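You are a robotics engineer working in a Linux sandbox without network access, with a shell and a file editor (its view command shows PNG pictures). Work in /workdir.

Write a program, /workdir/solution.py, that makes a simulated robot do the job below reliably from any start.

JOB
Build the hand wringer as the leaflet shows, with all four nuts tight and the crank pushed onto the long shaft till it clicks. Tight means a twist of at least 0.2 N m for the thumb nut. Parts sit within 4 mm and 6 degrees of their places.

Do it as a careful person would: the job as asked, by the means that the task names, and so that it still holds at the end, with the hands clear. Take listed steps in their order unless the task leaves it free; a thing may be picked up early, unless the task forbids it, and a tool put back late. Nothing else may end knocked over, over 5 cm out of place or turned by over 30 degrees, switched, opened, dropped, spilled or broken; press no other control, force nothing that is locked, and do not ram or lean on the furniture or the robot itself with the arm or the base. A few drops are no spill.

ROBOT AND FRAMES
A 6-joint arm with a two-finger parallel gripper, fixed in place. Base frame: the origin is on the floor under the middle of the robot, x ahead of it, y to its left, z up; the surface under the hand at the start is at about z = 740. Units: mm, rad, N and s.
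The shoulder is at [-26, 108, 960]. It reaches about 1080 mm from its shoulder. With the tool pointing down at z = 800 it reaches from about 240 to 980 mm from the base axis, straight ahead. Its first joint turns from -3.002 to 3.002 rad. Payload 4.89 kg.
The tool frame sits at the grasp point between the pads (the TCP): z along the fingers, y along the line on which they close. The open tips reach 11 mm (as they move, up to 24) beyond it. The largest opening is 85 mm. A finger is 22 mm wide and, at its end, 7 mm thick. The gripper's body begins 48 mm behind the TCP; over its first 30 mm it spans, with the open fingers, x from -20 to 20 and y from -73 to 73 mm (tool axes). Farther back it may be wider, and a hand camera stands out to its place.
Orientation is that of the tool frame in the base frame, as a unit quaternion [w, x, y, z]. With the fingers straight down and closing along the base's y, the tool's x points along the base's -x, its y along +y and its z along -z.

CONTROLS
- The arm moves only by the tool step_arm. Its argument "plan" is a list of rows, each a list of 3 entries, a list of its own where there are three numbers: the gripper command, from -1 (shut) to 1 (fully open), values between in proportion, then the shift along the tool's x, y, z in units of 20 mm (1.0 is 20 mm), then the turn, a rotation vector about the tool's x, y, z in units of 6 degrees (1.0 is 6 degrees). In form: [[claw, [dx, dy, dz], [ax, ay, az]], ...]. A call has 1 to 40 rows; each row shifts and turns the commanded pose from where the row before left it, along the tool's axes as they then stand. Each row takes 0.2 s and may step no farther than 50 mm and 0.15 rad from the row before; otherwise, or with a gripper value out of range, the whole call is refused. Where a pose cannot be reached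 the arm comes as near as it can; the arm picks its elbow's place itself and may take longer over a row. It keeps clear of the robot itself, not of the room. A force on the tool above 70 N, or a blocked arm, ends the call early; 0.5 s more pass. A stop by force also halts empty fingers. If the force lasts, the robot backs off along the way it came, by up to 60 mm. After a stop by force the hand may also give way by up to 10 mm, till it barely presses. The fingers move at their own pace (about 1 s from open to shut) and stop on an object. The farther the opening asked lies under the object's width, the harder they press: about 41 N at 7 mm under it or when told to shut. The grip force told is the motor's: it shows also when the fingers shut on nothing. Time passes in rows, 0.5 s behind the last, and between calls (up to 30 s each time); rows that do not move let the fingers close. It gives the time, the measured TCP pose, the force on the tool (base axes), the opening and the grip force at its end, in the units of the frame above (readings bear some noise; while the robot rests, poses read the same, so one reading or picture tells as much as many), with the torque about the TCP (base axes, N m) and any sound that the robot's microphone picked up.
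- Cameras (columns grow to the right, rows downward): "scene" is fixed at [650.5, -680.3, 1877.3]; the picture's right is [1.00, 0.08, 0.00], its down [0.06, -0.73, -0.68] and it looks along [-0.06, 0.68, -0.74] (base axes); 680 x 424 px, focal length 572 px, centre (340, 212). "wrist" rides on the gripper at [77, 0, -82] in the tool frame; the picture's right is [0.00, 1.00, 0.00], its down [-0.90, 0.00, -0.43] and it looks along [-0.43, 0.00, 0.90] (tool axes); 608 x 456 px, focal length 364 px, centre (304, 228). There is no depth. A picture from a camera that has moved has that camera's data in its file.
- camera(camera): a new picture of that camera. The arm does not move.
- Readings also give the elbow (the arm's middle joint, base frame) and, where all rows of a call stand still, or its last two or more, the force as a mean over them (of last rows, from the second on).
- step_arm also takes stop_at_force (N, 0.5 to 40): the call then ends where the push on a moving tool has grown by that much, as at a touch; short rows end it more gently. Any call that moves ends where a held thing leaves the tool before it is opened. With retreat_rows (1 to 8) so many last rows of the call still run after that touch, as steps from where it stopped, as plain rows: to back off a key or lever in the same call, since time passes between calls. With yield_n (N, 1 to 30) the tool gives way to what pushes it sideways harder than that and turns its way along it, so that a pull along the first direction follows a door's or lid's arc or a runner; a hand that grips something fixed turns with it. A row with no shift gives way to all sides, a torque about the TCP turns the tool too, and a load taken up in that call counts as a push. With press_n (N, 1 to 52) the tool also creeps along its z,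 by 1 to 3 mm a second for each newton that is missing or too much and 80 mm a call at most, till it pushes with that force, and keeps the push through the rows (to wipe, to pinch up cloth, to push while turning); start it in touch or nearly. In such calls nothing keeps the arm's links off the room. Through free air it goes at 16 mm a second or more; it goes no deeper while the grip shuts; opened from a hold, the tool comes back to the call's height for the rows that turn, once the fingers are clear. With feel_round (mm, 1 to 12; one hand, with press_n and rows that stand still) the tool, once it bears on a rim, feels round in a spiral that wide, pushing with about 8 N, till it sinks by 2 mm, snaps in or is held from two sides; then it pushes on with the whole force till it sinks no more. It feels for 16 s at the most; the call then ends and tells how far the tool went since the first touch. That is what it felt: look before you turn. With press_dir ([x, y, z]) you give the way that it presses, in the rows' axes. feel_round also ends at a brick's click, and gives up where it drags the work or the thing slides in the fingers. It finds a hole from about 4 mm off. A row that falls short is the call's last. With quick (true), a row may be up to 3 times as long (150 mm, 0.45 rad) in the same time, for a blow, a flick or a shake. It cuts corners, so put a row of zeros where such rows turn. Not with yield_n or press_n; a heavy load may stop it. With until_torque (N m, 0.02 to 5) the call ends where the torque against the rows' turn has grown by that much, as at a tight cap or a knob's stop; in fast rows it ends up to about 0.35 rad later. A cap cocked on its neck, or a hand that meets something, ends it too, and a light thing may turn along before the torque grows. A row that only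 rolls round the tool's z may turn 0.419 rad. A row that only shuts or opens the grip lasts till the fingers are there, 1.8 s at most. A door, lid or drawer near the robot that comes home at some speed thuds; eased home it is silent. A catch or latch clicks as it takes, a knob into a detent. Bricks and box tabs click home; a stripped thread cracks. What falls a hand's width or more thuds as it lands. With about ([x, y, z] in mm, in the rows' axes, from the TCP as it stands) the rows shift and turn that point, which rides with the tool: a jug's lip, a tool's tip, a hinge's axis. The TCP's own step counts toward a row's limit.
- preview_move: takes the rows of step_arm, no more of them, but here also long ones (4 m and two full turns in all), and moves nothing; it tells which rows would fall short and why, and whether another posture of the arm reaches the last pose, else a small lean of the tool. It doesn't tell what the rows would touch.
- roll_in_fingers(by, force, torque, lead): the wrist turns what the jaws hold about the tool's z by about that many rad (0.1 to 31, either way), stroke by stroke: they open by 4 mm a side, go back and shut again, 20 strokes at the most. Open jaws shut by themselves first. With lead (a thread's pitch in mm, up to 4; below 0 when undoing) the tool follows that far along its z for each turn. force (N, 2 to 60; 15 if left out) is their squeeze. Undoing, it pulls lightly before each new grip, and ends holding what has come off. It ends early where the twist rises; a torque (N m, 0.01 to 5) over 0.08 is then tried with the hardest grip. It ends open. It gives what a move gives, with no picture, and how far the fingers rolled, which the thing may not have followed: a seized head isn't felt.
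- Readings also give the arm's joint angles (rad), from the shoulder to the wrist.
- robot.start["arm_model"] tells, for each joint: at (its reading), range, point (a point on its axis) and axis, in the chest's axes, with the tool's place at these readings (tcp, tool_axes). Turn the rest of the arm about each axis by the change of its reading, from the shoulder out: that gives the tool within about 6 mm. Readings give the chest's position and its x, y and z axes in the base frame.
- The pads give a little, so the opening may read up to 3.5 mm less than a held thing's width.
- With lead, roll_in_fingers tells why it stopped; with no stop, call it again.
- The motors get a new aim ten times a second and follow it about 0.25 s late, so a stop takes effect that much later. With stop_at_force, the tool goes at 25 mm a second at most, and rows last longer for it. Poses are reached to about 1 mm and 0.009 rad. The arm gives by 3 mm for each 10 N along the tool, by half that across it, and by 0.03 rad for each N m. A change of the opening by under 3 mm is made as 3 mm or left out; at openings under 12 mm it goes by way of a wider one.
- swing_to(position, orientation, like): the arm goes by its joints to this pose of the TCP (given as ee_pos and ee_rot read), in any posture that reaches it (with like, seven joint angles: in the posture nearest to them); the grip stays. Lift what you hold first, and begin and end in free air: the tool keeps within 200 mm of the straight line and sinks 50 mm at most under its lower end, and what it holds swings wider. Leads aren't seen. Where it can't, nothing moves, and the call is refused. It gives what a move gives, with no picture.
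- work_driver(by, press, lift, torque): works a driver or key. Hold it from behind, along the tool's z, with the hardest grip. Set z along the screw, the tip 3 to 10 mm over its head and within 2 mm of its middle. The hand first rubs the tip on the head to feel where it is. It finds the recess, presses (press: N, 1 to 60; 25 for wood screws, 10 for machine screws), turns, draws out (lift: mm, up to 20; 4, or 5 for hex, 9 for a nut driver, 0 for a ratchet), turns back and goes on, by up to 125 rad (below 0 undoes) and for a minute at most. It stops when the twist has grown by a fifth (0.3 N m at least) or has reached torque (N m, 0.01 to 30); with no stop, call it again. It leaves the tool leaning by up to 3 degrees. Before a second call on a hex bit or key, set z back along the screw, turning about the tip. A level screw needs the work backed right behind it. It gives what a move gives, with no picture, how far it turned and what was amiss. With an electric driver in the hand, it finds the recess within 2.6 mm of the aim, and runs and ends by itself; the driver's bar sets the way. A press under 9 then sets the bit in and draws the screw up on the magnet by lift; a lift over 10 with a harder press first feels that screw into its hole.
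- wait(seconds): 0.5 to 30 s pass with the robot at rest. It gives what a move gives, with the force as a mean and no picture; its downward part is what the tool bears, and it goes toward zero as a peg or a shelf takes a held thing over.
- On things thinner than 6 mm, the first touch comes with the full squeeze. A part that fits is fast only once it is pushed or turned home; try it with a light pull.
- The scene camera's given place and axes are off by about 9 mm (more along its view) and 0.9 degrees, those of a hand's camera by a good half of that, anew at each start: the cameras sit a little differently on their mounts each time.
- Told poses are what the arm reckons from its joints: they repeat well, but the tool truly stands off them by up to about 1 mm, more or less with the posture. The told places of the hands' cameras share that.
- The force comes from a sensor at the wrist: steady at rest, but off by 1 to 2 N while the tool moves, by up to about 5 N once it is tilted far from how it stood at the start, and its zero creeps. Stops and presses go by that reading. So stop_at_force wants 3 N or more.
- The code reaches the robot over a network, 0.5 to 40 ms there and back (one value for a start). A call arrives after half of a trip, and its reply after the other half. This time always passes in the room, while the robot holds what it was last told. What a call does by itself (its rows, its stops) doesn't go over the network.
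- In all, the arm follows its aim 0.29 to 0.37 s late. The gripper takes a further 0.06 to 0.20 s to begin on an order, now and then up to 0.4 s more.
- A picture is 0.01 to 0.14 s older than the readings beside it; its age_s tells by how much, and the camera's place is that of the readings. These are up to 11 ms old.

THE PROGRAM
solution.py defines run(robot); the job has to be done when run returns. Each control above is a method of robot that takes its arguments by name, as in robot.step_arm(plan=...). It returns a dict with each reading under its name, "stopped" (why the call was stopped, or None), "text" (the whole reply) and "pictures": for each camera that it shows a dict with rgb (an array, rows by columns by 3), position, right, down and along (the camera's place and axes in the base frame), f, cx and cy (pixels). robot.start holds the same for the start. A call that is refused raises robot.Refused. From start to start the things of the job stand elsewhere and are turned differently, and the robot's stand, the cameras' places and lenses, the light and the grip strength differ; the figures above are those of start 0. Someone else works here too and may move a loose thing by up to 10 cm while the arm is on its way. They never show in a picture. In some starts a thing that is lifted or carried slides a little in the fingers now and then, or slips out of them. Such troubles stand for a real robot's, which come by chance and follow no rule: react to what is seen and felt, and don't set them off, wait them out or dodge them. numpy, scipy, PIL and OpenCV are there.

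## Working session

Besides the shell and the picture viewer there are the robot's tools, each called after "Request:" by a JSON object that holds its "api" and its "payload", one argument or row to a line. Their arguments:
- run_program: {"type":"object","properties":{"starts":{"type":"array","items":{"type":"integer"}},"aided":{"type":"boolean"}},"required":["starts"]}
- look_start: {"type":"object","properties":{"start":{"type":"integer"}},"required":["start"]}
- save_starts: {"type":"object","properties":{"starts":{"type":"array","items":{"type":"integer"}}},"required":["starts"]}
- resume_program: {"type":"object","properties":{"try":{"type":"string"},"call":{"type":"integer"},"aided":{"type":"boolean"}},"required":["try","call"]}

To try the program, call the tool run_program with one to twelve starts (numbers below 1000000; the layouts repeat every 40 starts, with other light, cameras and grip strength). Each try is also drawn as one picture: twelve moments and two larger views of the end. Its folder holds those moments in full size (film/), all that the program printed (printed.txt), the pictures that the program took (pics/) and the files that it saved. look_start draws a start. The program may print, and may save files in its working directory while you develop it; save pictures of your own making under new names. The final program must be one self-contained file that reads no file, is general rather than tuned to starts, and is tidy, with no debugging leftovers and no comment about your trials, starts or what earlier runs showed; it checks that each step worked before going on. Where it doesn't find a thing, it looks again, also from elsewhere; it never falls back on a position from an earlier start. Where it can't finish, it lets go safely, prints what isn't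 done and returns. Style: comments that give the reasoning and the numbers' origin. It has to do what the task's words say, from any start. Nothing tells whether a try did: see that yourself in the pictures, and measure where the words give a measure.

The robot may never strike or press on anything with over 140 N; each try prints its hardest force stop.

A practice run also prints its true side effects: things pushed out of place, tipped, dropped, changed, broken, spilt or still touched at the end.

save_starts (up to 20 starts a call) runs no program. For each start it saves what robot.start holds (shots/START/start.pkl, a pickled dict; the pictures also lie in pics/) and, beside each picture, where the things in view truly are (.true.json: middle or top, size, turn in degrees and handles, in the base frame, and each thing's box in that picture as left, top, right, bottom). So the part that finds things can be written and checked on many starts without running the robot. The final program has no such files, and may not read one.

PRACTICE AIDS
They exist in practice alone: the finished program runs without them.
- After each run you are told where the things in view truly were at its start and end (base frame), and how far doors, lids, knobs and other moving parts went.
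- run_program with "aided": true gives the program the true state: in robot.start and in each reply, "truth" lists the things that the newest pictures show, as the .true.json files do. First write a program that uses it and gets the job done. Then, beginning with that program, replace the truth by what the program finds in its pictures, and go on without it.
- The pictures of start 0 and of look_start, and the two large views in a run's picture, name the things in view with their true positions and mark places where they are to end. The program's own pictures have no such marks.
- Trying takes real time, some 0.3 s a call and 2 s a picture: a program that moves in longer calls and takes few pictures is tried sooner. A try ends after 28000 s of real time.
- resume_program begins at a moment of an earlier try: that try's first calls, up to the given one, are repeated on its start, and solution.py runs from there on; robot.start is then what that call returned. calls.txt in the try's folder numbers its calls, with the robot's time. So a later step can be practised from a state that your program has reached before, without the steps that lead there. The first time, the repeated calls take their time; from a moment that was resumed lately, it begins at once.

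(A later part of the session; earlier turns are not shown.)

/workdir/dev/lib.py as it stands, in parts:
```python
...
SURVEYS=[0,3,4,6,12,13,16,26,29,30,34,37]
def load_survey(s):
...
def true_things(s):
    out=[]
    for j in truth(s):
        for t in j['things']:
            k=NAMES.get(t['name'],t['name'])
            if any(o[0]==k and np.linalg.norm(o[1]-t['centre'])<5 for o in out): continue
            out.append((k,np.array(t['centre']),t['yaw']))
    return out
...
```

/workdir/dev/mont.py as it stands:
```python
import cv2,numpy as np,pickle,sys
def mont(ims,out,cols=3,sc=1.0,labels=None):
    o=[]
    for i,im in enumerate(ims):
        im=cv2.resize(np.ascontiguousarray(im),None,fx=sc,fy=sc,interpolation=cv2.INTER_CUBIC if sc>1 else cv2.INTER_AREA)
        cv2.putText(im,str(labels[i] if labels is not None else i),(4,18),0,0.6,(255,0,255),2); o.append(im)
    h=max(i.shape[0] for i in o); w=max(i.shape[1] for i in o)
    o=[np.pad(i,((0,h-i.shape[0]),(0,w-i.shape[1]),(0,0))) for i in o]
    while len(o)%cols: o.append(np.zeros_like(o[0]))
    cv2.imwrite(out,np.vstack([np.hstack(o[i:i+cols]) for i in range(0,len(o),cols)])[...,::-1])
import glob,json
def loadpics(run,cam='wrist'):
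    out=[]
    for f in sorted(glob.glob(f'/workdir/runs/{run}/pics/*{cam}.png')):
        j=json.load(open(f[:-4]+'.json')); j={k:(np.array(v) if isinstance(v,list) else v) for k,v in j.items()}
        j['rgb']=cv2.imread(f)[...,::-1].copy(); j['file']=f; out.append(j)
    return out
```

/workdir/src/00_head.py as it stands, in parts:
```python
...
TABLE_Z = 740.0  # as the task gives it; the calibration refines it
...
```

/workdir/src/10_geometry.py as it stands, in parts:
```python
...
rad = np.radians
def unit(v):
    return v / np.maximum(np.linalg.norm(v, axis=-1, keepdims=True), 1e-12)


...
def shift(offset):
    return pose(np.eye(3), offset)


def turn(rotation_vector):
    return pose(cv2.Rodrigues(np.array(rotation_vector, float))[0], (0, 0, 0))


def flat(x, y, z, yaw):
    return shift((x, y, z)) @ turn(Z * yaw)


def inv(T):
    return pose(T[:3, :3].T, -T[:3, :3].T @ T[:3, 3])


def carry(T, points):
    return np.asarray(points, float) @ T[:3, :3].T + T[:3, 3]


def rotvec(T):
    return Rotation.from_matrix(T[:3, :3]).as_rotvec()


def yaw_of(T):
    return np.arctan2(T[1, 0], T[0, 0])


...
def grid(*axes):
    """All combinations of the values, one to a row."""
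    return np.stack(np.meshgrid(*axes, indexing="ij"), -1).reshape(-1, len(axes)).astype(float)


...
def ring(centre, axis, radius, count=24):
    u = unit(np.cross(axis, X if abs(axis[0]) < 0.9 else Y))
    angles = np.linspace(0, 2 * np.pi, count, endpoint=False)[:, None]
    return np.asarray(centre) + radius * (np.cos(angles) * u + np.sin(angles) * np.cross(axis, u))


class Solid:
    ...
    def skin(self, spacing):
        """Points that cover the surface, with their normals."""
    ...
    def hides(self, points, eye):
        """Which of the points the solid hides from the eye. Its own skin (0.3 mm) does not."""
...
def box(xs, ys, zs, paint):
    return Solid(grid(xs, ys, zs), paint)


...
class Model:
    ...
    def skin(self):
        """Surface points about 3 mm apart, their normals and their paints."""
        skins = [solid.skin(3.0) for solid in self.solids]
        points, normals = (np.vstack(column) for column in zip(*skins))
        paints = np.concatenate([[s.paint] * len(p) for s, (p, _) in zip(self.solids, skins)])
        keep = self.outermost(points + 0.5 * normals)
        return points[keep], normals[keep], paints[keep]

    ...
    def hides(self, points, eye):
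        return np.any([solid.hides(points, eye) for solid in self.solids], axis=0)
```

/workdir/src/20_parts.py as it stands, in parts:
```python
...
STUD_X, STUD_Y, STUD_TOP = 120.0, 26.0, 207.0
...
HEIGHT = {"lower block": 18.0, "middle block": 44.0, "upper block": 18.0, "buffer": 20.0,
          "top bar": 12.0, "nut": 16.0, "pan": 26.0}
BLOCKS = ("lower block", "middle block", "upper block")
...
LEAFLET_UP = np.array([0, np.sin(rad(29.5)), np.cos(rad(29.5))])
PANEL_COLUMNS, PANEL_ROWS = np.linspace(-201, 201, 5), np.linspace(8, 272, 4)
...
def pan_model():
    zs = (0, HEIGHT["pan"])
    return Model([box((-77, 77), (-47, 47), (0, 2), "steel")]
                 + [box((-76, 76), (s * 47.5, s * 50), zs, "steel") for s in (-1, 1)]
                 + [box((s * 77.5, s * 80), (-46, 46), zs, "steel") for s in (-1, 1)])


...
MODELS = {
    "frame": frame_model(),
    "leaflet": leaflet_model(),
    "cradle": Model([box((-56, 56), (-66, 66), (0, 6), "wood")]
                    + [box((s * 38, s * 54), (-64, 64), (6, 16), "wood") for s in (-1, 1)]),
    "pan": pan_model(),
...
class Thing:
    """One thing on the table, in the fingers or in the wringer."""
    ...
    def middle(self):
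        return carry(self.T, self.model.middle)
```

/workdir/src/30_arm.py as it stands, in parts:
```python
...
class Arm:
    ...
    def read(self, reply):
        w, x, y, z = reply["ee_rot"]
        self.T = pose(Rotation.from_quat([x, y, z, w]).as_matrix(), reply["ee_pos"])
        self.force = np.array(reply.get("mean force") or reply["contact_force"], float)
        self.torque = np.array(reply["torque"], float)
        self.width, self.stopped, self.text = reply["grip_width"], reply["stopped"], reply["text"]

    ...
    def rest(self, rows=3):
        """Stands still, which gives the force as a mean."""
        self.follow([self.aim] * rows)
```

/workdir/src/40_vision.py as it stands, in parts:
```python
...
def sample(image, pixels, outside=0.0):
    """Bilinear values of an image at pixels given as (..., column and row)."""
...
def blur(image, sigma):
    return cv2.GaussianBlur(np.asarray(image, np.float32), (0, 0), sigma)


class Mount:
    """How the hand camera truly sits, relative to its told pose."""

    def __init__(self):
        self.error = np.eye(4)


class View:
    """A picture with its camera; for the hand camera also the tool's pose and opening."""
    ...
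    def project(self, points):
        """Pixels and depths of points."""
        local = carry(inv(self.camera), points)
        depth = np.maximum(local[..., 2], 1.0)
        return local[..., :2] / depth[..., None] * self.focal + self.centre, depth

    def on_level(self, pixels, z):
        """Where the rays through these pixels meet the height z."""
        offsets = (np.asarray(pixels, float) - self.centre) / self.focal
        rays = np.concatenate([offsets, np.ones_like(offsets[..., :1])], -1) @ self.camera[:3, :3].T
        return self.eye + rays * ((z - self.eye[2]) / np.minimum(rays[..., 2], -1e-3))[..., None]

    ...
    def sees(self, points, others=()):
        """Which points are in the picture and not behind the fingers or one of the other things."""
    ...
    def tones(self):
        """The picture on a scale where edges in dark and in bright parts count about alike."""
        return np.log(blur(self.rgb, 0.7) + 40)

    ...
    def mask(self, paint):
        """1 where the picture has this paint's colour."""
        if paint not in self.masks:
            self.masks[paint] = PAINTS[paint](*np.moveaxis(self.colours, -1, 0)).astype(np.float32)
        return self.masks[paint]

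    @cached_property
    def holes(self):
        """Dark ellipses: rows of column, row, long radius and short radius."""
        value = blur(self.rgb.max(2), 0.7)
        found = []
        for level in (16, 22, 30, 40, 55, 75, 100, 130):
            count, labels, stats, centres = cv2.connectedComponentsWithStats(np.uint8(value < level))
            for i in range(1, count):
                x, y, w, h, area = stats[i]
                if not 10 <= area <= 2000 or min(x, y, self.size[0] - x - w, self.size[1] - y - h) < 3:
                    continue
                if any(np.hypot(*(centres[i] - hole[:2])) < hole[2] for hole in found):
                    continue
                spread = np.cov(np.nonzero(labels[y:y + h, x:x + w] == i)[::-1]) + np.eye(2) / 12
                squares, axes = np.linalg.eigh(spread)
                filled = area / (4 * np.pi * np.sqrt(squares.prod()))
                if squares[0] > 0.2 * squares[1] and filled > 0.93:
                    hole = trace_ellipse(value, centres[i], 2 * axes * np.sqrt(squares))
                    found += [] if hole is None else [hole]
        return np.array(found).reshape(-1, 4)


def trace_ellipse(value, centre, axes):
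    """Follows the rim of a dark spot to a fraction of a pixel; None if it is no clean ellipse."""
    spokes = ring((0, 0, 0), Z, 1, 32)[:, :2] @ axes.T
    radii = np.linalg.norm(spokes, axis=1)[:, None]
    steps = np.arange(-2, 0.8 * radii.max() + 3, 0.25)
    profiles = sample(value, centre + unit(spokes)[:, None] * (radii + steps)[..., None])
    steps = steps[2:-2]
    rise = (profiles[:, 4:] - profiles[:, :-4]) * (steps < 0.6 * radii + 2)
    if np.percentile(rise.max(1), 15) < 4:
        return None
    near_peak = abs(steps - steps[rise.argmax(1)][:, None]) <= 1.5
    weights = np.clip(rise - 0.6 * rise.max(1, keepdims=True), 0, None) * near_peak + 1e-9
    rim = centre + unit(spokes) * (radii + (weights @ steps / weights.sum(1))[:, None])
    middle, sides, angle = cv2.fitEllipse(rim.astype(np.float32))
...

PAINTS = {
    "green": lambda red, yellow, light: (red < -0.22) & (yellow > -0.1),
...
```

View /workdir/view/col.png

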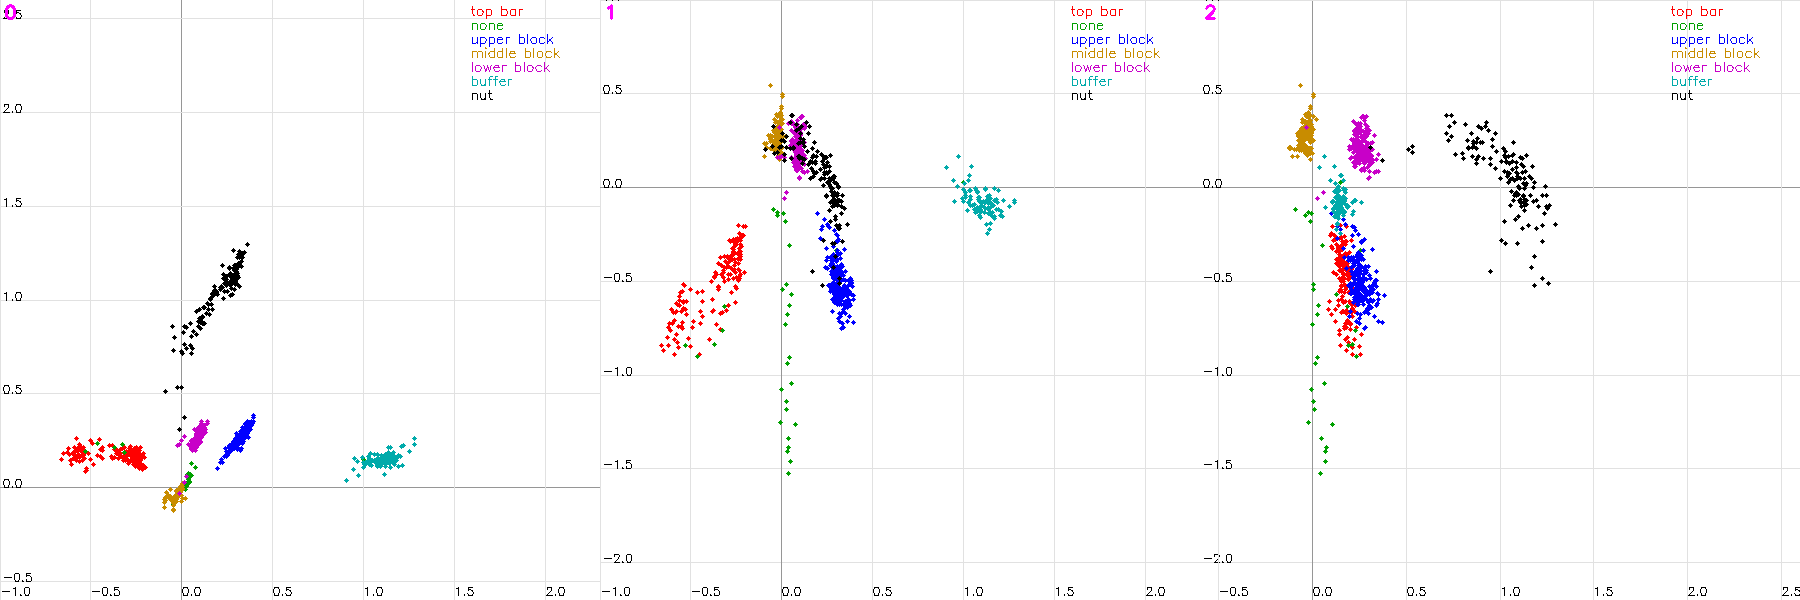

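```bash
cd /workdir && python - <<'EOF'
s=open('src/40_vision.py').read()
i=s.index('PAINTS = {')
s=s[:i].rstrip()+'\n'
s=s.replace('''class Mount:
''','''# Each paint's range of redness, yellowness and lightness (see View.colours). The limits lie midway
# between the clusters that the parts form in pictures, in light and in shade.
PAINTS = {
    "green": lambda red, yellow, light: (red < -0.15) & (yellow > -0.08),
    "red": lambda red, yellow, light: red > 0.68,
    "brass": lambda red, yellow, light: (red < 0.68) & (yellow > 0.45 + 0.6 * red),
    "tan": lambda red, yellow, light: ((red > -0.06) & (yellow > 0.13) & (yellow < 0.45 + 0.6 * red)
                                       & (red < 0.5 * yellow + 0.03) & (light > -0.7)),
    "brown": lambda red, yellow, light: ((red > 0.13) & (red < 0.68) & (red > 0.5 * yellow + 0.03)
                                         & (light < 0)),
    "white": lambda red, yellow, light: (abs(red) < 0.15) & (yellow < 0.13) & (light > 0.1),
    "cream": lambda red, yellow, light: ((abs(red) < 0.08) & (yellow > 0.09) & (yellow < 0.42)
                                         & (light > -0.35)),
    "grey": lambda red, yellow, light: (abs(red + 0.04) < 0.09) & (yellow < -0.04) & (light < -0.25),
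    "wood": lambda red, yellow, light: (red > 0.25) & (red < 0.9) & (yellow > 0.3) & (light < 0),
}
HOLED = {"tan": "lower block", "white": "middle block", "brown": "upper block", "red": "buffer",
         "green": "top bar", "brass": "nut"}


class Mount:
''')
s=s.replace('''        """1 where the picture has this paint's colour."""
        if paint not in self.masks:
            self.masks[paint] = PAINTS[paint](*np.moveaxis(self.colours, -1, 0)).astype(np.float32)
        return self.masks[paint]
''','''        """1 where the picture has this paint's colour. "line" stands for any fine, sharp detail."""
        if paint not in self.masks:
            if paint == "line":
                shade = self.tones.mean(2)
                detail = blur(abs(shade - blur(shade, 1.5)), 1.2)
                self.masks[paint] = np.clip((detail - 1.5 * np.median(detail)) / 0.015, 0, 1)
            else:
                self.masks[paint] = np.float32(PAINTS[paint](*np.moveaxis(self.colours, -1, 0)))
        return self.masks[paint]
''')
s=s.replace('''        return np.array(found).reshape(-1, 4)

''','''        return np.array(found).reshape(-1, 4)

    @cached_property
    def marks(self):
        """(kind, pixel) of each hole, named after the paint around it."""
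        found = []
        for column, row, long, short in self.holes:
            around = ring((column, row, 0), Z, 0.8 * (long + short), 16)[:, :2]
            shares = {kind: sample(self.mask(paint) * self.free, around).mean()
                      for paint, kind in HOLED.items()}
            kind = max(shares, key=shares.get)
            if shares[kind] > 0.45:
                found.append((kind, np.array([column, row])))
        return found

''')
open('src/40_vision.py','w').write(s)
EOF
cat > src/45_finding.py <<'EOF'
# --------------------------------------------------------------------------------------------
# Finding things
# --------------------------------------------------------------------------------------------

def calibrate(views, mount):
    """Sets the camera's mount so that all views see each hole in one place.

    Returns the table's height and the misfit that is left, which is infinite if too few holes
    were seen twice. The priors are the task's figures: some 6 mm and 0.6 degrees.
    """
    marks = [(n, kind, pixel) for n, view in enumerate(views) for kind, pixel in view.marks]
    if len(marks) < 20:
        return TABLE_Z, np.inf
    number, kinds = np.array([m[0] for m in marks]), np.array([m[1] for m in marks])
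    rays = np.array([np.r_[(pixel - views[n].centre) / views[n].focal, 1] for n, _, pixel in marks])
    told = np.array([view.told for view in views])[number]
    heights = np.array([HEIGHT[kind] for kind in kinds])
    spread = np.array([6, 6, 6, 0.012, 0.012, 0.012, 1.0])

    def places(p):
        cameras = told @ shift(p[:3]) @ turn(p[3:6])
        sights = np.einsum("nij,nj->ni", cameras[:, :3, :3], rays)
        ranges = (TABLE_Z + p[6] + heights - cameras[:, 2, 3]) / np.minimum(sights[:, 2], -0.1)
        return cameras[:, :2, 3] + sights[:, :2] * ranges[:, None], ranges

    p = np.zeros(7)
    for gate in (35.0, 15.0, 6.0, 3.0):
        points, ranges = places(p)
        apart = np.linalg.norm(points[:, None] - points, axis=2)
        apart[(kinds[:, None] != kinds) | (number[:, None] == number)] = np.inf
        pairs = np.array([(i, j) for i, j in zip(*np.nonzero(np.triu(apart < gate)))
                          if apart[i, j] == apart[i, number == number[j]].min()
                          == apart[j, number == number[i]].min()])
        if len(pairs) < 25:
            return TABLE_Z, np.inf
        # Half a pixel in each view, and the arm's own error, which differs with the posture.
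        noise = np.hypot(np.hypot(*ranges[pairs].T) / 700, 0.4)[:, None]

        def misfit(scaled):
            points = places(scaled * spread)[0]
            return np.r_[((points[pairs[:, 0]] - points[pairs[:, 1]]) / noise).ravel(), scaled]

        result = least_squares(misfit, p / spread, loss="soft_l1", f_scale=1.0)
        p = result.x * spread
    mount.error = shift(p[:3]) @ turn(p[3:6])
    return TABLE_Z + p[6], np.sqrt(np.mean(result.fun ** 2))


class Contour:
    """The edges of a model that one view should show, and the edges that it does show near them."""

    def __init__(self, model, T, view, others, reach):
        place, direction, first, second, weight, paint = model.edges
        eye = carry(inv(T), view.eye)
        sight = unit(eye - place)
        a, b = (first * sight).sum(1), (second * sight).sum(1)
        crease = (a > 0.1) & (b > 0.1) & ((first * second).sum(1) < 0.85)
        keep = np.where(paint == "hole", a > 0.25, (a * b < 0) | crease)
        keep &= abs((direction * sight).sum(1)) < 0.95
        keep[keep] = view.sees(carry(T, place[keep]), others)
        keep[keep] = ~model.hides(place[keep], eye)
        self.view, self.place = view, place[keep]
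        self.weight = (weight * np.where(crease & (paint != "hole"), 0.5, 1.0))[keep]
        if not keep.any():
            return
        self.pixels, depth = view.project(carry(T, self.place))
        along = unit(view.project(carry(T, self.place + 0.1 * direction[keep]))[0] - self.pixels)
        self.normal = along[:, ::-1] * (1, -1)
        self.scale = view.focal / depth  # pixels for a millimetre
        span = min(2.2 * reach * self.scale.max() + 4, 70)
        steps = np.arange(-span, span, 0.5)
        across = self.pixels[:, None] + self.normal[:, None] * steps[:, None]
        profile = sum(sample(view.tones, across + side * along[:, None]) for side in (-1, 0, 1)) / 3
        rise = np.linalg.norm(profile[:, 2:] - profile[:, :-2], axis=2)
        free = sample(view.free, across) > 0.99
        before, at, after = rise[:, :-2], rise[:, 1:-1], rise[:, 2:]
        peak = (at >= before) & (at > after) & free[:, 4:] & free[:, :-4]
        # Grain gives steps of up to 0.02; from 0.15 on, an edge is beyond doubt.
        self.strength = np.clip((at - 0.02) / 0.13, 0, 1) * peak
        self.offset = steps[2:-2] + 0.25 * (before - after) / np.minimum(before - 2 * at + after, -1e-6)
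        best = np.argsort(-self.strength / (1 + abs(steps[2:-2]) / span), axis=1)[:, :6]
        self.strength, self.offset = (np.take_along_axis(values, best, 1)
                                      for values in (self.strength, self.offset))

    def moved(self, T):
        """How far each sample has gone along its normal, in pixels, with the model at T."""
        return ((self.view.project(carry(T, self.place))[0] - self.pixels) * self.normal).sum(1)

    def pull(self, T, reach):
        """Each sample's way to the edges within about reach (mm), and how sure that is."""
        way = self.offset - self.moved(T)[:, None]
        width = np.hypot(reach * self.scale, 0.8)[:, None]
        weights = self.strength * np.exp(-0.5 * (way / width) ** 2)
        total = weights.sum(1) + 1e-9
        return (weights * way).sum(1) / total, total / (total + 0.15)

    def slopes(self, T):
        """Pixels along the normals for a small shift and turn of the model in its own axes."""
        back = inv(self.view.camera) @ T
        local = carry(back, self.place)
        gradient = np.c_[self.normal, -(self.normal * local[:, :2]).sum(1) / local[:, 2]]
        gradient = (gradient * self.view.focal / local[:, 2:]) @ back[:3, :3]
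        return np.c_[gradient, np.cross(self.place, gradient)]


ON_TABLE = (10, 10, 0, 0, 0, 0.2)  # how freely a fit may shift and turn a thing, in its own axes


def fit(model, T, views, others=(), reach=3.0, freedom=ON_TABLE, axes=np.eye(4)):
    """Pulls a model onto the edges in the views. Returns its pose and the share of edges found.

    freedom holds the spread to expect along and about the axes (a pose in the model's frame).
    """
    R, origin = axes[:3, :3], axes[:3, 3]
    basis = np.block([[R, np.cross(origin, R.T).T], [np.zeros((3, 3)), R]]) * np.array(freedom)
    state = np.zeros(6)
    for stage in (reach, reach / 3, 0.25):
        contours = [Contour(model, T, view, others, stage) for view in views]
        contours = [contour for contour in contours if len(contour.place)]
        if not contours:
            return T, 0.0
        for width in stage * np.array([1, 1, 0.8, 0.6, 0.45, 0.35]):
            matrix, vector = np.eye(6), -state
            for contour in contours:
                way, sure = contour.pull(T, width)
                slopes = contour.slopes(T) @ basis
                # Neighbouring samples err alike, so each counts as if it were 2 pixels off.
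                weighted = slopes.T * sure * contour.weight / 4
                matrix, vector = matrix + weighted @ slopes, vector + weighted @ way
            step = np.linalg.solve(matrix, vector)
            state, twist = state + step, basis @ step
            T = T @ shift(twist[:3]) @ turn(twist[3:])
    found = sum(contour.pull(T, 0.25)[1] @ contour.weight for contour in contours)
    return T, found / (sum(contour.weight.sum() for contour in contours) + 3)


def painted(model, T, views, others=()):
    """The share of a model's visible skin that has its paint; None if hardly any of it is seen."""
    points, normals, paints = (values[::1 + len(model.skin[0]) // 1200] for values in model.skin)
    right = seen = 0
    for view in views:
        eye = carry(inv(T), view.eye)
        # The white sides turn as grey as the table, so only faces that look up count.
        keep = ((normals * unit(eye - points)).sum(1) > 0.25) & (normals @ T[2, :3] > 0.3)
        keep &= np.isin(paints, list(PAINTS))
        keep[keep] = view.sees(carry(T, points[keep]), others)
        keep[keep] = ~model.hides(points[keep], eye)
        for paint in set(paints[keep]):
            pixels = view.project(carry(T, points[keep & (paints == paint)]))[0]
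            right, seen = right + sample(view.mask(paint), pixels).sum(), seen + len(pixels)
    return right / seen if seen >= 8 else None


def probes_of(model, rest):
    """Spots (point, paint, weight) where a model in this resting pose has its paints, and spots
    9 mm around it where it has not."""
    points, normals, paints = model.skin
    points = carry(rest, points)
    up = (normals @ rest[2, :3] > 0.5) & np.isin(paints, list(PAINTS) + ["line"])
    lo, hi = points.min(0) - 12, points.max(0) + 12
    around = grid(np.arange(lo[0], hi[0], 3), np.arange(lo[1], hi[1], 3))
    around = around[abs(cKDTree(points[:, :2]).query(around)[0] - 9) < 1.5]
    distance, nearest = cKDTree(points[up, :2]).query(around)
    around, nearest = around[distance < 16], nearest[distance < 16]
    generator, probes = np.random.default_rng(0), []
    for spots, names, sign in ((points[up], paints[up], 1),
                               (np.c_[around, points[up][nearest, 2]], paints[up][nearest], -0.7)):
        chosen = generator.permutation(len(spots))[:90]
        probes += [(spots[i], names[i], sign / len(chosen)) for i in chosen]
    return probes


def sweep(probes, views, table, centre, span, cell, yaw_step, count):
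    """Tries the probes at each place and yaw within span of the centre; returns the best poses."""
    margin = int(max(np.hypot(*point[:2]) for point, _, _ in probes) / cell) + 2
    size = 2 * int(span / cell) + 1
    offsets = (np.arange(size + 2 * margin) - size // 2 - margin) * cell
    floor = grid(centre[0] + offsets, centre[1] + offsets)
    layers = {}

    def layer(paint, height):
        """How much of the paint the views show at this height, as a map."""
        key = paint, round(height / 6) * 6
        if key not in layers:
            points = np.c_[floor, np.full(len(floor), table + key[1])]
            total, seen = 0, 0.3
            for view in views:
                pixels = view.project(points)[0]
                free = sample(view.free, pixels)
                total, seen = total + free * sample(view.mask(paint), pixels), seen + free
            layers[key] = (total / seen).reshape(len(offsets), -1)
        return layers[key]

    yaws = np.arange(0, 2 * np.pi, yaw_step)
    scores = np.zeros((len(yaws), size, size), np.float32)
    for score, yaw in zip(scores, yaws):
        rotation = turn(Z * yaw)[:2, :2]
        for point, paint, weight in probes:
            i, j = np.round(rotation @ point[:2] / cell).astype(int) + margin
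            score += np.float32(weight) * layer(paint, point[2])[i:i + size, j:j + size]
    best = []
    for _ in range(count):
        k, i, j = np.unravel_index(scores.argmax(), scores.shape)
        best.append((scores[k, i, j], flat(centre[0] + offsets[i + margin],
                                           centre[1] + offsets[j + margin], table, yaws[k])))
        near, alike = int(16 / cell) + 1, np.cos(yaws - yaws[k]) > np.cos(rad(25))
        scores[alike, max(i - near, 0):i + near + 1, max(j - near, 0):j + near + 1] = -1
    return best


def from_holes(kind, views, table):
    """Poses that would explain the holes that the views show in parts of this kind."""
    spots = []
    for view in views:
        for pixel in [pixel for name, pixel in view.marks if name == kind]:
            spot = view.on_level(pixel, table + HEIGHT[kind])
            if all(np.linalg.norm(spot - other) > 3 for other in spots):
                spots.append(spot)
    if kind in ("nut", "buffer"):
        return [flat(x, y, table, 0) for x, y, _ in spots]
    poses = []
    for a, b in itertools.combinations(spots, 2):
        if abs(np.linalg.norm(b - a) - 2 * STUD_Y) < 3:
            pair = flat(*(a + b)[:2] / 2, table, np.arctan2(*(b - a)[1::-1]))
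            poses += [pair] if kind in BLOCKS else [pair @ flat(0, s * STUD_X, 0, np.pi / 2)
                                                    for s in (-1, 1)]
    return poses
EOF
python - <<'EOF'
s=open('/workdir/src/20_parts.py').read()
s=s.replace('''+ [box((-76, 76), (s * 47.5, s * 50), zs, "steel") for s in (-1, 1)]
                 + [box((s * 77.5, s * 80), (-46, 46), zs, "steel") for s in (-1, 1)])''','''+ [box((-76, 76), (s * 47.5, s * 50), zs, "line") for s in (-1, 1)]
                 + [box((s * 77.5, s * 80), (-46, 46), zs, "line") for s in (-1, 1)])''')
open('/workdir/src/20_parts.py','w').write(s)
EOF
cd dev && cat >> lib.py <<'EOF'
def overlay(view,things,sc=2,others=()):
    im=cv2.resize(view.rgb,None,fx=sc,fy=sc,interpolation=cv2.INTER_CUBIC)
    for th in things:
        c=Contour(th.model,th.T,view,[o for o in others if o is not th],0.3)
        if len(c.place):
            sure=c.pull(th.T,0.25)[1]
            for p,q in zip(c.pixels,sure):
                cv2.circle(im,tuple(np.round(((p+0.5)*sc-0.5)*16).astype(int)),12,(0,255,255) if q>0.4 else (255,0,255),-1,cv2.LINE_AA,4)
    return im
EOF
cat > t4.py <<'EOF'
from lib import *
for s in SURVEYS:
    F,vs,m,st=load_survey(s)
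    t=time.time(); table,mis=calibrate(vs,m)
    print(s,round(table,2),round(mis,2),m.error[:3,3],np.degrees(rotvec(m.error)),round(time.time()-t,1))
    tr=true_things(s); out=[]
    t=time.time()
    for k in HOLED.values():
        for T in from_holes(k,vs,table):
            T2,sc=fit(MODELS[k],T,vs,reach=1.5); p=painted(MODELS[k],T2,vs)
            d=min([(np.linalg.norm(c[:2]-T2[:2,3]),T2[:2,3]-c[:2]) for kk,c,y in tr if kk==k],key=lambda a:a[0],default=(99,0))
            out.append(f'{k[:3]} {sc:.2f}/{p or 0:.2f}'+(f' e{d[1][0]:.1f},{d[1][1]:.1f}' if d[0]<5 else ' X'))
    print('   ',round(time.time()-t,1),' | '.join(out))
EOF
python t4.py
```

```text
0 739.43 0.31 [-1.78 -2.52 -5.58] [-0.06 -0.39  0.1 ] 0.5
    0.7 low 0.80/0.93 e1.2,0.9 | low 0.78/0.93 e1.5,1.0 | mid 0.75/0.88 e0.5,0.4 | mid 0.70/0.80 e1.7,0.7 | upp 0.79/0.90 e0.6,0.6 | upp 0.78/0.79 e1.6,0.6 | buf 0.83/0.73 e0.5,0.8 | buf 0.79/0.63 e0.9,0.2 | top 0.81/0.70 e0.9,-0.1 | top 0.44/0.56 X | top 0.81/0.74 e0.9,-0.1 | top 0.51/0.37 X | nut 0.82/0.85 e0.7,0.9 | nut 0.82/0.82 e0.9,-0.0 | nut 0.81/0.89 e0.4,1.0 | nut 0.82/0.86 e0.9,0.9
3 739.79 0.22 [ 2.97  0.03 -7.52] [-0.46  0.33 -0.11] 0.3
    0.5 low 0.82/0.89 e0.6,-0.8 | low 0.77/0.81 e0.2,-0.2 | mid 0.81/0.82 e-0.0,0.1 | mid 0.75/0.64 e0.2,-0.3 | upp 0.85/0.93 e-0.4,-0.6 | upp 0.51/0.60 X | upp 0.81/0.88 e-0.3,-0.0 | buf 0.85/0.81 e0.3,-0.6 | buf 0.85/0.81 e0.5,-0.6 | top 0.43/0.59 X | top 0.85/0.74 e0.0,-0.7 | top 0.85/0.74 e0.0,-0.7 | top 0.53/0.40 X | nut 0.84/0.88 e-0.1,-0.5 | nut 0.84/0.85 e0.1,-0.7 | nut 0.82/0.76 e-0.1,-0.6 | nut 0.85/0.87 e-0.4,-0.9
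4 740.5 0.32 [ 0.44 -0.13  8.43] [ 0.43  0.31 -0.37] 0.3
    0.5 low 0.44/0.52 X | low 0.79/0.90 e0.2,0.2 | low 0.78/0.89 e0.3,0.8 | mid 0.73/0.82 e0.4,0.6 | mid 0.78/0.83 e-0.6,-0.1 | upp 0.84/0.90 e0.5,-0.7 | upp 0.80/0.91 e-0.6,0.5 | buf 0.84/0.80 e0.0,0.3 | buf 0.84/0.74 e-0.1,0.5 | top 0.81/0.73 e-0.5,0.4 | top 0.38/0.45 X | top 0.40/0.74 X | top 0.81/0.73 e-0.5,0.4 | nut 0.81/0.90 e0.6,-0.2 | nut 0.84/0.83 e-0.5,-0.4 | nut 0.82/0.87 e0.7,0.7 | nut 0.84/0.82 e-0.3,0.3
6 739.88 0.29 [-1.8  -1.95  9.62] [-0.06  0.54  0.19] 0.3
    0.5 low 0.51/0.59 X | low 0.48/0.57 X | low 0.79/0.91 e0.6,0.0 | low 0.80/0.93 e1.1,-0.1 | mid 0.78/0.78 e0.4,0.2 | mid 0.76/0.78 e1.2,0.1 | upp 0.79/0.95 e1.0,-0.2 | upp 0.81/0.93 e0.5,-0.1 | buf 0.82/0.69 e0.6,-0.4 | buf 0.85/0.78 e0.5,0.0 | top 0.80/0.68 e0.9,-0.1 | top 0.40/0.48 X | top 0.80/0.67 e0.9,-0.1 | top 0.51/0.32 X | nut 0.80/0.88 e0.6,-0.7 | nut 0.83/0.87 e1.2,0.5 | nut 0.80/0.86 e1.6,-0.1 | nut 0.80/0.75 e0.8,0.3
12 740.01 0.24 [-6.63 -5.35  3.63] [ 0.17  0.04 -0.05] 0.3
    0.5 low 0.78/0.89 e0.1,0.0 | low 0.79/0.90 e0.1,0.2 | mid 0.65/0.69 e-0.4,-0.2 | mid 0.74/0.76 e0.3,0.3 | upp 0.81/0.92 e0.0,0.6 | upp 0.74/0.84 e-0.5,0.1 | buf 0.84/0.75 e0.1,0.5 | buf 0.84/0.78 e-0.2,0.4 | top 0.37/0.51 X | top 0.82/0.74 e-0.5,0.5 | top 0.47/0.67 X | top 0.82/0.72 e-0.5,0.5 | nut 0.79/0.91 e-0.4,0.8 | nut 0.80/0.87 e-0.0,0.8 | nut 0.81/0.85 e0.2,0.5 | nut 0.84/0.85 e-0.0,0.2
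13 739.56 0.37 [-3.99  0.01 -9.73] [-0.35 -0.34  0.82] 0.4
    0.5 low 0.83/0.89 e-1.2,-0.1 | low 0.83/0.89 e-1.1,-0.0 | mid 0.78/0.79 e-1.2,0.1 | mid 0.57/0.64 X | mid 0.79/0.75 e-1.2,-0.0 | upp 0.84/0.90 e-1.0,0.5 | upp 0.83/0.78 e-0.6,0.4 | buf 0.86/0.77 e-1.0,0.7 | buf 0.84/0.70 e-0.7,-0.2 | top 0.45/0.68 X | top 0.86/0.75 e-1.0,-0.4 | top 0.86/0.75 e-1.0,-0.4 | top 0.49/0.41 X | nut 0.85/0.83 e-1.3,0.4 | nut 0.81/0.79 e-0.8,0.4 | nut 0.85/0.86 e-1.4,0.1 | nut 0.75/0.77 e-1.0,0.1
16 739.42 0.31 [  4.22   0.81 -12.26] [-0.3  -0.32 -0.12] 0.3
    0.5 low 0.72/0.78 e0.4,-0.3 | low 0.74/0.89 e0.8,-1.1 | mid 0.74/0.88 e0.7,-1.1 | mid 0.69/0.70 e1.6,-0.8 | upp 0.79/0.88 e0.1,-1.3 | upp 0.73/0.79 e0.7,-0.9 | buf 0.83/0.76 e-0.1,-0.9 | buf 0.82/0.77 e0.2,-0.9 | top 0.81/0.64 e1.0,-1.2 | top 0.41/0.41 X | top 0.44/0.68 X | top 0.81/0.64 e1.0,-1.2 | nut 0.81/0.86 e0.4,-0.9 | nut 0.81/0.85 e-0.3,-0.6 | nut 0.80/0.77 e-0.3,-1.0 | nut 0.81/0.82 e-0.8,-1.8
26 739.02 0.26 [ 2.4  -2.46 -6.  ] [ 0.82 -0.14  0.36] 0.3
    0.5 low 0.83/0.87 e1.2,-1.1 | low 0.49/0.48 X | low 0.82/0.88 e1.2,-0.8 | mid 0.78/0.73 e1.8,-1.0 | mid 0.83/0.81 e1.8,-0.7 | upp 0.84/0.94 e1.3,-0.8 | upp 0.83/0.93 e1.8,-0.6 | buf 0.84/0.80 e1.2,-1.5 | buf 0.85/0.78 e1.0,-1.3 | top 0.41/0.57 X | top 0.84/0.69 e1.7,-1.2 | top 0.48/0.52 X | top 0.84/0.68 e1.7,-1.2 | nut 0.85/0.86 e1.0,-1.2 | nut 0.86/0.88 e1.6,-1.2 | nut 0.86/0.84 e1.4,-1.6 | nut 0.85/0.85 e0.9,-1.3
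29 738.65 0.29 [-2.   -3.29  3.9 ] [-0.12  0.35  0.91] 0.3
    0.4 low 0.83/0.89 e0.6,-0.0 | low 0.82/0.87 e-0.2,-0.5 | mid 0.77/0.77 e-0.2,-0.4 | mid 0.77/0.85 e0.2,-0.5 | upp 0.84/0.87 e0.1,-0.3 | upp 0.82/0.93 e-0.1,-0.5 | buf 0.84/0.79 e-0.2,-0.2 | buf 0.84/0.80 e-0.2,-0.3 | top 0.85/0.66 e0.4,-0.3 | top 0.43/0.36 X | top 0.85/0.64 e0.4,-0.3 | top 0.38/0.35 X | nut 0.84/0.70 e-0.2,-0.7 | nut 0.83/0.84 e-0.4,-0.7 | nut 0.83/0.85 e-0.1,-0.0 | nut 0.85/0.84 e-0.3,-0.3
30 740.03 0.2 [-0.71  1.52  4.75] [ 0.46  0.06 -0.06] 0.3
    0.5 low 0.81/0.92 e-0.4,-0.2 | low 0.80/0.91 e-0.6,0.1 | mid 0.76/0.82 e-0.2,-0.1 | mid 0.76/0.77 e-0.7,0.3 | upp 0.83/0.94 e-0.2,-0.2 | upp 0.82/0.89 e-0.7,0.2 | buf 0.84/0.81 e-0.4,-0.2 | buf 0.85/0.80 e-0.6,-0.3 | top 0.39/0.47 X | top 0.83/0.67 e-0.7,-0.4 | top 0.45/0.51 X | top 0.83/0.68 e-0.7,-0.4 | nut 0.84/0.85 e-0.1,-0.0 | nut 0.82/0.89 e-0.3,0.3 | nut 0.83/0.91 e0.3,-0.2 | nut 0.80/0.77 e-0.7,-0.4
34 740.19 0.24 [1.04 2.62 5.26] [0.01 0.27 0.27] 0.3
    0.5 low 0.79/0.89 e0.6,0.3 | low 0.78/0.87 e0.2,1.1 | mid 0.69/0.62 e-0.2,1.1 | mid 0.77/0.84 e0.4,0.5 | upp 0.81/0.86 e-0.1,1.0 | upp 0.81/0.89 e-0.1,0.6 | buf 0.84/0.77 e-0.1,1.2 | buf 0.84/0.75 e0.7,1.2 | top 0.46/0.52 X | top 0.82/0.70 e0.3,0.8 | top 0.82/0.70 e0.3,0.8 | top 0.47/0.45 X | nut 0.84/0.83 e0.1,1.2 | nut 0.82/0.61 e0.1,1.2 | nut 0.83/0.67 e0.6,0.7 | nut 0.80/0.86 e0.1,0.5
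37 740.09 0.25 [-0.09  3.4   0.59] [ 0.15  0.37 -0.63] 0.3
    0.5 low 0.81/0.92 e-0.4,0.7 | low 0.77/0.91 e0.1,1.3 | mid 0.74/0.85 e-0.6,0.8 | mid 0.77/0.80 e-0.7,0.9 | upp 0.82/0.94 e-0.8,1.6 | upp 0.82/0.92 e-0.5,1.8 | buf 0.85/0.80 e-0.4,0.9 | buf 0.85/0.80 e-0.9,1.6 | top 0.45/0.65 X | top 0.83/0.77 e-0.8,0.7 | top 0.83/0.77 e-0.8,0.7 | top 0.52/0.44 X | nut 0.84/0.85 e-0.4,1.0 | nut 0.84/0.88 e-0.7,2.0 | nut 0.83/0.87 e-0.6,1.3 | nut 0.83/0.88 e-0.3,1.9
```

```bash
cd /workdir/dev && cat > t5.py <<'EOF'
from lib import *
def leaflet_probes():
    on=lambda x,s:X*x+LEAFLET_UP*s
    lines=[on(x,s) for x in np.arange(-195,196,15) for s in PANEL_ROWS]+[on(x,s) for x in PANEL_COLUMNS for s in np.arange(19,272,22)]
    off=[on(x,-14) for x in np.arange(-195,196,15)]+[on(x,s) for x in (-226,226) for s in np.arange(19,272,22)]
    return [(p,'line',1/len(lines)) for p in lines]+[(p,'line',-0.5/len(off)) for p in off]
RESTS={'frame':[np.eye(4)],'pan':[np.eye(4)],'drive roller':[shift(Z*28)],'pressure roller':[shift(Z*28)],'cradle':[np.eye(4)],
 'crank':[shift(Z*11)@turn(X*a) for a in (np.pi/2,-np.pi/2)],'leaflet':[np.eye(4)]}
res={}
for s in SURVEYS:
    F,vs,m,st=load_survey(s)
    table,mis=calibrate(vs,m); tr=true_things(s); things=[]
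    print(s)
    for k,rests in RESTS.items():
        t=time.time(); c=[]
        for rest in rests:
            pr=leaflet_probes() if k=='leaflet' else probes_of(MODELS[k],rest)
            for sc,T in sweep(pr,vs,table,F[:2,3],{'frame':60}.get(k,620),5,rad(3 if k not in('crank','cradle','pan') else 5),3):
                T2,e=fit(MODELS[k],T@rest,vs,[o for o in things if o.kind=='frame'],reach=5,axes=inv(rest)); c.append((sc,e,painted(MODELS[k],T2,vs) or 0,T2))
        c.sort(key=lambda a:-(a[0]+a[1])); T=c[0][3]; things.append(Thing(k,T))
        d=[np.round(things[-1].middle[:2]-cc[:2],1) for kk,cc,y in tr if kk==k]
        L=inv(things[0].T)@T
        print('   ',k[:8].ljust(8),round(time.time()-t,1),' '.join(f'{a:.2f}/{b:.2f}/{p:.2f}' for a,b,p,_ in c[:4]),d,np.round(L[:2,3]),round(np.degrees(yaw_of(L))))
    res[s]=things
    mont([overlay(v,things,1) for v in vs],f'/workdir/view/f{s}.png',3)
EOF
python t5.py
```

```text
0
    frame    1.1 0.87/0.79/0.96 0.85/0.79/0.96 0.74/0.40/0.87 [] [0. 0.] 0
    pan      0.7 0.66/0.64/0.00 0.65/0.64/0.00 0.45/0.47/0.00 [array([-0.3,  0.4])] [240. 110.] 89
    drive ro 1.2 0.61/0.71/0.64 0.60/0.67/0.62 0.51/0.48/0.55 [array([ 0.1, -0.4])] [-329.  -62.] -87
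    pressure 1.2 0.70/0.67/0.65 0.63/0.67/0.59 0.70/0.53/0.58 [array([-2. , -1.6])] [-411.  -69.] -87
    cradle   0.6 0.39/0.33/0.34 0.37/0.33/0.32 0.36/0.27/0.31 [] [-347.  -62.] -7
    crank    1.3 0.75/0.71/0.80 0.43/0.43/0.48 0.44/0.40/0.49 0.48/0.34/0.54 [] [331. -54.] -107
    leaflet  1.5 0.33/0.28/0.00 0.33/0.25/0.00 0.33/0.16/0.00 [] [-64.  68.] -179
3
    frame    0.6 0.83/0.81/0.94 0.79/0.82/0.93 0.74/0.43/0.84 [] [0. 0.] 0
    pan      0.6 0.74/0.71/0.00 0.73/0.71/0.00 0.48/0.53/0.00 [array([-2.8, -2.4])] [284. 211.] -57
    drive ro 0.7 0.51/0.76/0.63 0.53/0.69/0.61 0.51/0.56/0.58 [array([-2.3, -2.9])] [-326.  -81.] -96
    pressure 0.7 0.53/0.57/0.36 0.47/0.62/0.42 0.48/0.54/0.45 [array([-13.4, -10.4])] [-408.  -86.] 84
    cradle   0.5 0.40/0.39/0.35 0.39/0.35/0.39 0.39/0.27/0.27 [] [-334.  -84.] 174
    crank    1.2 0.70/0.75/0.82 0.45/0.58/0.70 0.49/0.44/0.59 0.46/0.44/0.59 [] [298. -22.] -115
    leaflet  1.5 0.32/0.30/0.00 0.30/0.22/0.00 0.29/0.20/0.00 [] [ 22. -69.] 0
4
    frame    0.6 0.86/0.81/0.96 0.86/0.81/0.97 0.73/0.47/0.90 [] [0. 0.] 0
    pan      0.6 0.71/0.69/0.00 0.70/0.69/0.00 0.42/0.40/0.00 [array([0.4, 1.2])] [365. 129.] -139
    drive ro 0.7 0.51/0.72/0.71 0.53/0.68/0.72 0.50/0.23/0.60 [array([0.3, 0.6])] [-331.   -4.] -90
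    pressure 0.7 0.60/0.69/0.60 0.58/0.49/0.50 0.57/0.21/0.64 [array([-0.6,  0.1])] [-412.   -3.] -90
    cradle   0.5 0.32/0.37/0.29 0.33/0.32/0.28 0.33/0.31/0.29 [] [-338.  -16.] -180
    crank    1.1 0.75/0.72/0.85 0.50/0.37/0.55 0.46/0.40/0.51 0.48/0.35/0.55 [] [325. -17.] -123
    leaflet  1.5 0.32/0.30/0.00 0.32/0.28/0.00 0.29/0.22/0.00 [] [-42. -69.] 0
6
    frame    0.6 0.68/0.43/0.88 0.69/0.35/0.84 0.66/0.35/0.79 [] [0. 0.] 0
    pan      0.5 0.70/0.70/0.00 0.69/0.70/0.00 0.49/0.52/0.00 [array([ 0.2, -0.8])] [207. 242.] 103
    drive ro 0.7 0.54/0.24/0.79 0.56/0.20/0.87 0.52/0.17/0.83 [array([ 355.4, -225.2])] [-122.  325.] 83
    pressure 0.7 0.56/0.70/0.55 0.54/0.48/0.51 0.52/0.48/0.53 [array([4.5, 0.2])] [-429.   -2.] -88
    cradle   0.4 0.55/0.43/0.82 0.54/0.42/0.85 0.54/0.41/0.85 [] [603. 377.] -25
    crank    1.1 0.71/0.72/0.80 0.47/0.53/0.60 0.44/0.45/0.71 0.45/0.43/0.80 [] [188. -53.] -106
    leaflet  1.3 0.38/0.76/0.00 0.34/0.38/0.00 0.34/0.24/0.00 [] [-354.  219.] -3
12
    frame    0.6 0.85/0.79/0.96 0.85/0.79/0.96 0.73/0.40/0.86 [] [0. 0.] 0
    pan      0.6 0.80/0.64/0.00 0.79/0.64/0.00 0.44/0.38/0.00 [array([ 0.1, -0.4])] [-302.  -24.] 10
    drive ro 0.8 0.54/0.72/0.64 0.57/0.67/0.59 0.50/0.18/0.72 [array([-2.5, -1.9])] [332.  46.] 93
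    pressure 0.7 0.61/0.70/0.53 0.59/0.68/0.49 0.54/0.50/0.50 [array([-2.5, -1.9])] [413.  49.] 93
    cradle   0.5 0.39/0.29/0.34 0.37/0.30/0.34 0.36/0.25/0.34 [] [349.  40.] 176
    crank    1.2 0.66/0.64/0.75 0.48/0.51/0.67 0.47/0.37/0.47 0.43/0.38/0.52 [] [-267.   65.] 93
    leaflet  1.4 0.32/0.28/0.00 0.31/0.25/0.00 0.33/0.21/0.00 [] [36. 72.] -178
13
    frame    0.6 0.85/0.82/0.96 0.84/0.82/0.96 0.73/0.42/0.86 [] [0. 0.] 0
    pan      0.6 0.71/0.68/0.00 0.71/0.68/0.00 0.45/0.48/0.00 [array([-0.7,  0.1])] [244. 137.] -174
    drive ro 0.7 0.62/0.73/0.65 0.62/0.70/0.65 0.54/0.51/0.64 [array([-0.4,  0.4])] [-330.  -74.] -91
    pressure 0.7 0.61/0.72/0.57 0.64/0.64/0.55 0.58/0.39/0.58 [array([-3.3, -2.5])] [-412.  -77.] -91
    cradle   0.5 0.33/0.31/0.28 0.32/0.31/0.26 0.34/0.26/0.30 [] [-343.  -74.] -4
    crank    1.1 0.69/0.76/0.84 0.49/0.67/0.67 0.45/0.47/0.51 0.44/0.38/0.39 [] [299. -30.] -92
    leaflet  1.3 0.37/0.23/0.00 0.35/0.21/0.00 0.35/0.12/0.00 [] [-237.  187.] 160
16
    frame    0.5 0.84/0.78/0.94 0.79/0.78/0.93 0.74/0.40/0.85 [] [0. 0.] 0
    pan      0.6 0.75/0.60/0.00 0.74/0.60/0.00 0.47/0.49/0.00 [array([-2.6, -1.8])] [286. 101.] -115
    drive ro 0.7 0.54/0.67/0.62 0.56/0.65/0.58 0.54/0.36/0.82 [array([2. , 0.3])] [-322.  -64.] -87
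    pressure 0.7 0.61/0.65/0.56 0.58/0.66/0.50 0.52/0.49/0.53 [array([2.5, 0.4])] [-403.  -69.] -87
    cradle   0.5 0.32/0.36/0.26 0.32/0.35/0.27 0.31/0.32/0.26 [] [-329.  -76.] -177
    crank    1.1 0.73/0.70/0.77 0.50/0.55/0.65 0.44/0.44/0.48 0.48/0.36/0.50 [] [277. -60.] -91
    leaflet  1.3 0.32/0.34/0.00 0.35/0.19/0.00 0.32/0.15/0.00 [] [ 29. -69.] 0
26
    frame    0.5 0.84/0.82/0.95 0.84/0.82/0.96 0.74/0.40/0.85 [] [0. 0.] 0
    pan      0.6 0.62/0.68/0.00 0.59/0.68/0.00 0.48/0.41/0.00 [array([-0.3, -0.7])] [329. 173.] -144
    drive ro 0.7 0.54/0.34/0.69 0.52/0.18/0.75 0.53/0.12/0.83 [array([737.4,  31.2])] [181. 475.] -179
    pressure 0.7 0.41/0.74/0.40 0.34/0.73/0.32 0.33/0.30/0.30 [array([ 0.9, -1.7])] [-411.  -56.] -90
    cradle   0.5 0.35/0.40/0.29 0.36/0.37/0.29 0.34/0.33/0.28 [] [-337.  -65.] -180
    crank    1.2 0.74/0.78/0.82 0.45/0.60/0.70 0.47/0.40/0.53 0.49/0.37/0.44 [] [ 216. -137.] -88
    leaflet  1.3 0.32/0.30/0.00 0.33/0.23/0.00 0.31/0.19/0.00 [] [ 23. -68.] 0
29
    frame    0.5 0.84/0.83/0.96 0.82/0.83/0.96 0.67/0.52/0.87 [] [0. 0.] 0
    pan      0.6 0.78/0.67/0.00 0.76/0.67/0.00 0.44/0.51/0.00 [array([-1., -0.])] [299. 105.] 146
    drive ro 0.7 0.53/0.76/0.59 0.51/0.71/0.53 0.51/0.21/0.64 [array([ 0.4, -0.4])] [-332.  -56.] -90
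    pressure 0.7 0.72/0.71/0.67 0.72/0.70/0.72 0.63/0.40/0.60 [array([-2.5, -3.2])] [-413.  -60.] 90
    cradle   0.5 0.29/0.37/0.25 0.30/0.30/0.27 0.29/0.26/0.25 [] [-340.  -70.] -179
    crank    1.1 0.71/0.75/0.81 0.44/0.64/0.76 0.45/0.46/0.48 0.42/0.44/0.51 [] [248. -89.] -91
    leaflet  1.2 0.30/0.32/0.00 0.30/0.26/0.00 0.31/0.19/0.00 [] [  3. -69.] 0
30
    frame    0.5 0.86/0.82/0.96 0.85/0.82/0.96 0.73/0.31/0.87 [] [0. 0.] 0
    pan      0.5 0.71/0.67/0.00 0.71/0.67/0.00 0.40/0.37/0.00 [array([-0.7, -0.4])] [374.  50.] -16
    drive ro 0.7 0.56/0.72/0.57 0.58/0.66/0.55 0.55/0.51/0.54 [array([-0.2,  0.4])] [-328.  -69.] -90
    pressure 0.7 0.60/0.70/0.56 0.58/0.47/0.51 0.56/0.47/0.57 [array([-2.4, -2.7])] [-410.  -73.] -90
    cradle   0.5 0.36/0.45/0.33 0.34/0.34/0.32 0.34/0.27/0.31 [] [-336.  -64.] -1
    crank    1.1 0.74/0.72/0.83 0.47/0.53/0.65 0.53/0.44/0.55 0.48/0.33/0.52 [] [272. -70.] -92
    leaflet  1.3 0.34/0.18/0.00 0.35/0.17/0.00 0.37/0.11/0.00 [] [-289.  163.] -179
34
    frame    0.6 0.83/0.80/0.96 0.83/0.80/0.96 0.75/0.44/0.87 [] [0. 0.] 0
    pan      0.6 0.76/0.64/0.00 0.76/0.64/0.00 0.47/0.43/0.00 [array([0. , 1.4])] [-345. -125.] -144
    drive ro 0.6 0.48/0.12/0.61 0.44/0.13/0.51 0.46/0.09/0.68 [array([-359.9,  239.7])] [573. 446.] 115
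    pressure 0.7 0.56/0.71/0.49 0.51/0.71/0.47 0.51/0.57/0.46 [array([-3.2,  0.9])] [410.  83.] 87
    cradle   0.5 0.34/0.37/0.31 0.34/0.29/0.29 0.33/0.27/0.21 [] [366.  85.] -91
    crank    1.1 0.72/0.71/0.82 0.47/0.68/0.80 0.50/0.40/0.56 0.42/0.42/0.49 [] [-326.   -1.] 57
    leaflet  1.4 0.34/0.34/0.00 0.36/0.20/0.00 0.34/0.16/0.00 [] [-56.  69.] 180
37
    frame    0.5 0.87/0.82/0.96 0.86/0.82/0.97 0.72/0.32/0.86 [] [0. 0.] 0
    pan      0.6 0.77/0.72/0.00 0.76/0.72/0.00 0.44/0.52/0.00 [array([-3.2,  0.4])] [244. 130.] -155
    drive ro 0.7 0.54/0.73/0.63 0.56/0.67/0.58 0.54/0.57/0.61 [array([-3.1, -1.3])] [-335.  -74.] -96
    pressure 0.7 0.58/0.71/0.58 0.55/0.70/0.53 0.52/0.39/0.50 [array([-3.6, -1.5])] [-416.  -65.] -96
    cradle   0.5 0.36/0.35/0.33 0.38/0.28/0.38 0.37/0.22/0.33 [] [-349.  -72.] -11
    crank    1.2 0.72/0.71/0.81 0.46/0.52/0.71 0.44/0.40/0.49 0.44/0.36/0.54 [] [271. -78.] -89
    leaflet  1.3 0.34/0.20/0.00 0.36/0.05/0.00 0.34/0.06/0.00 [] [369. 377.] -173
```

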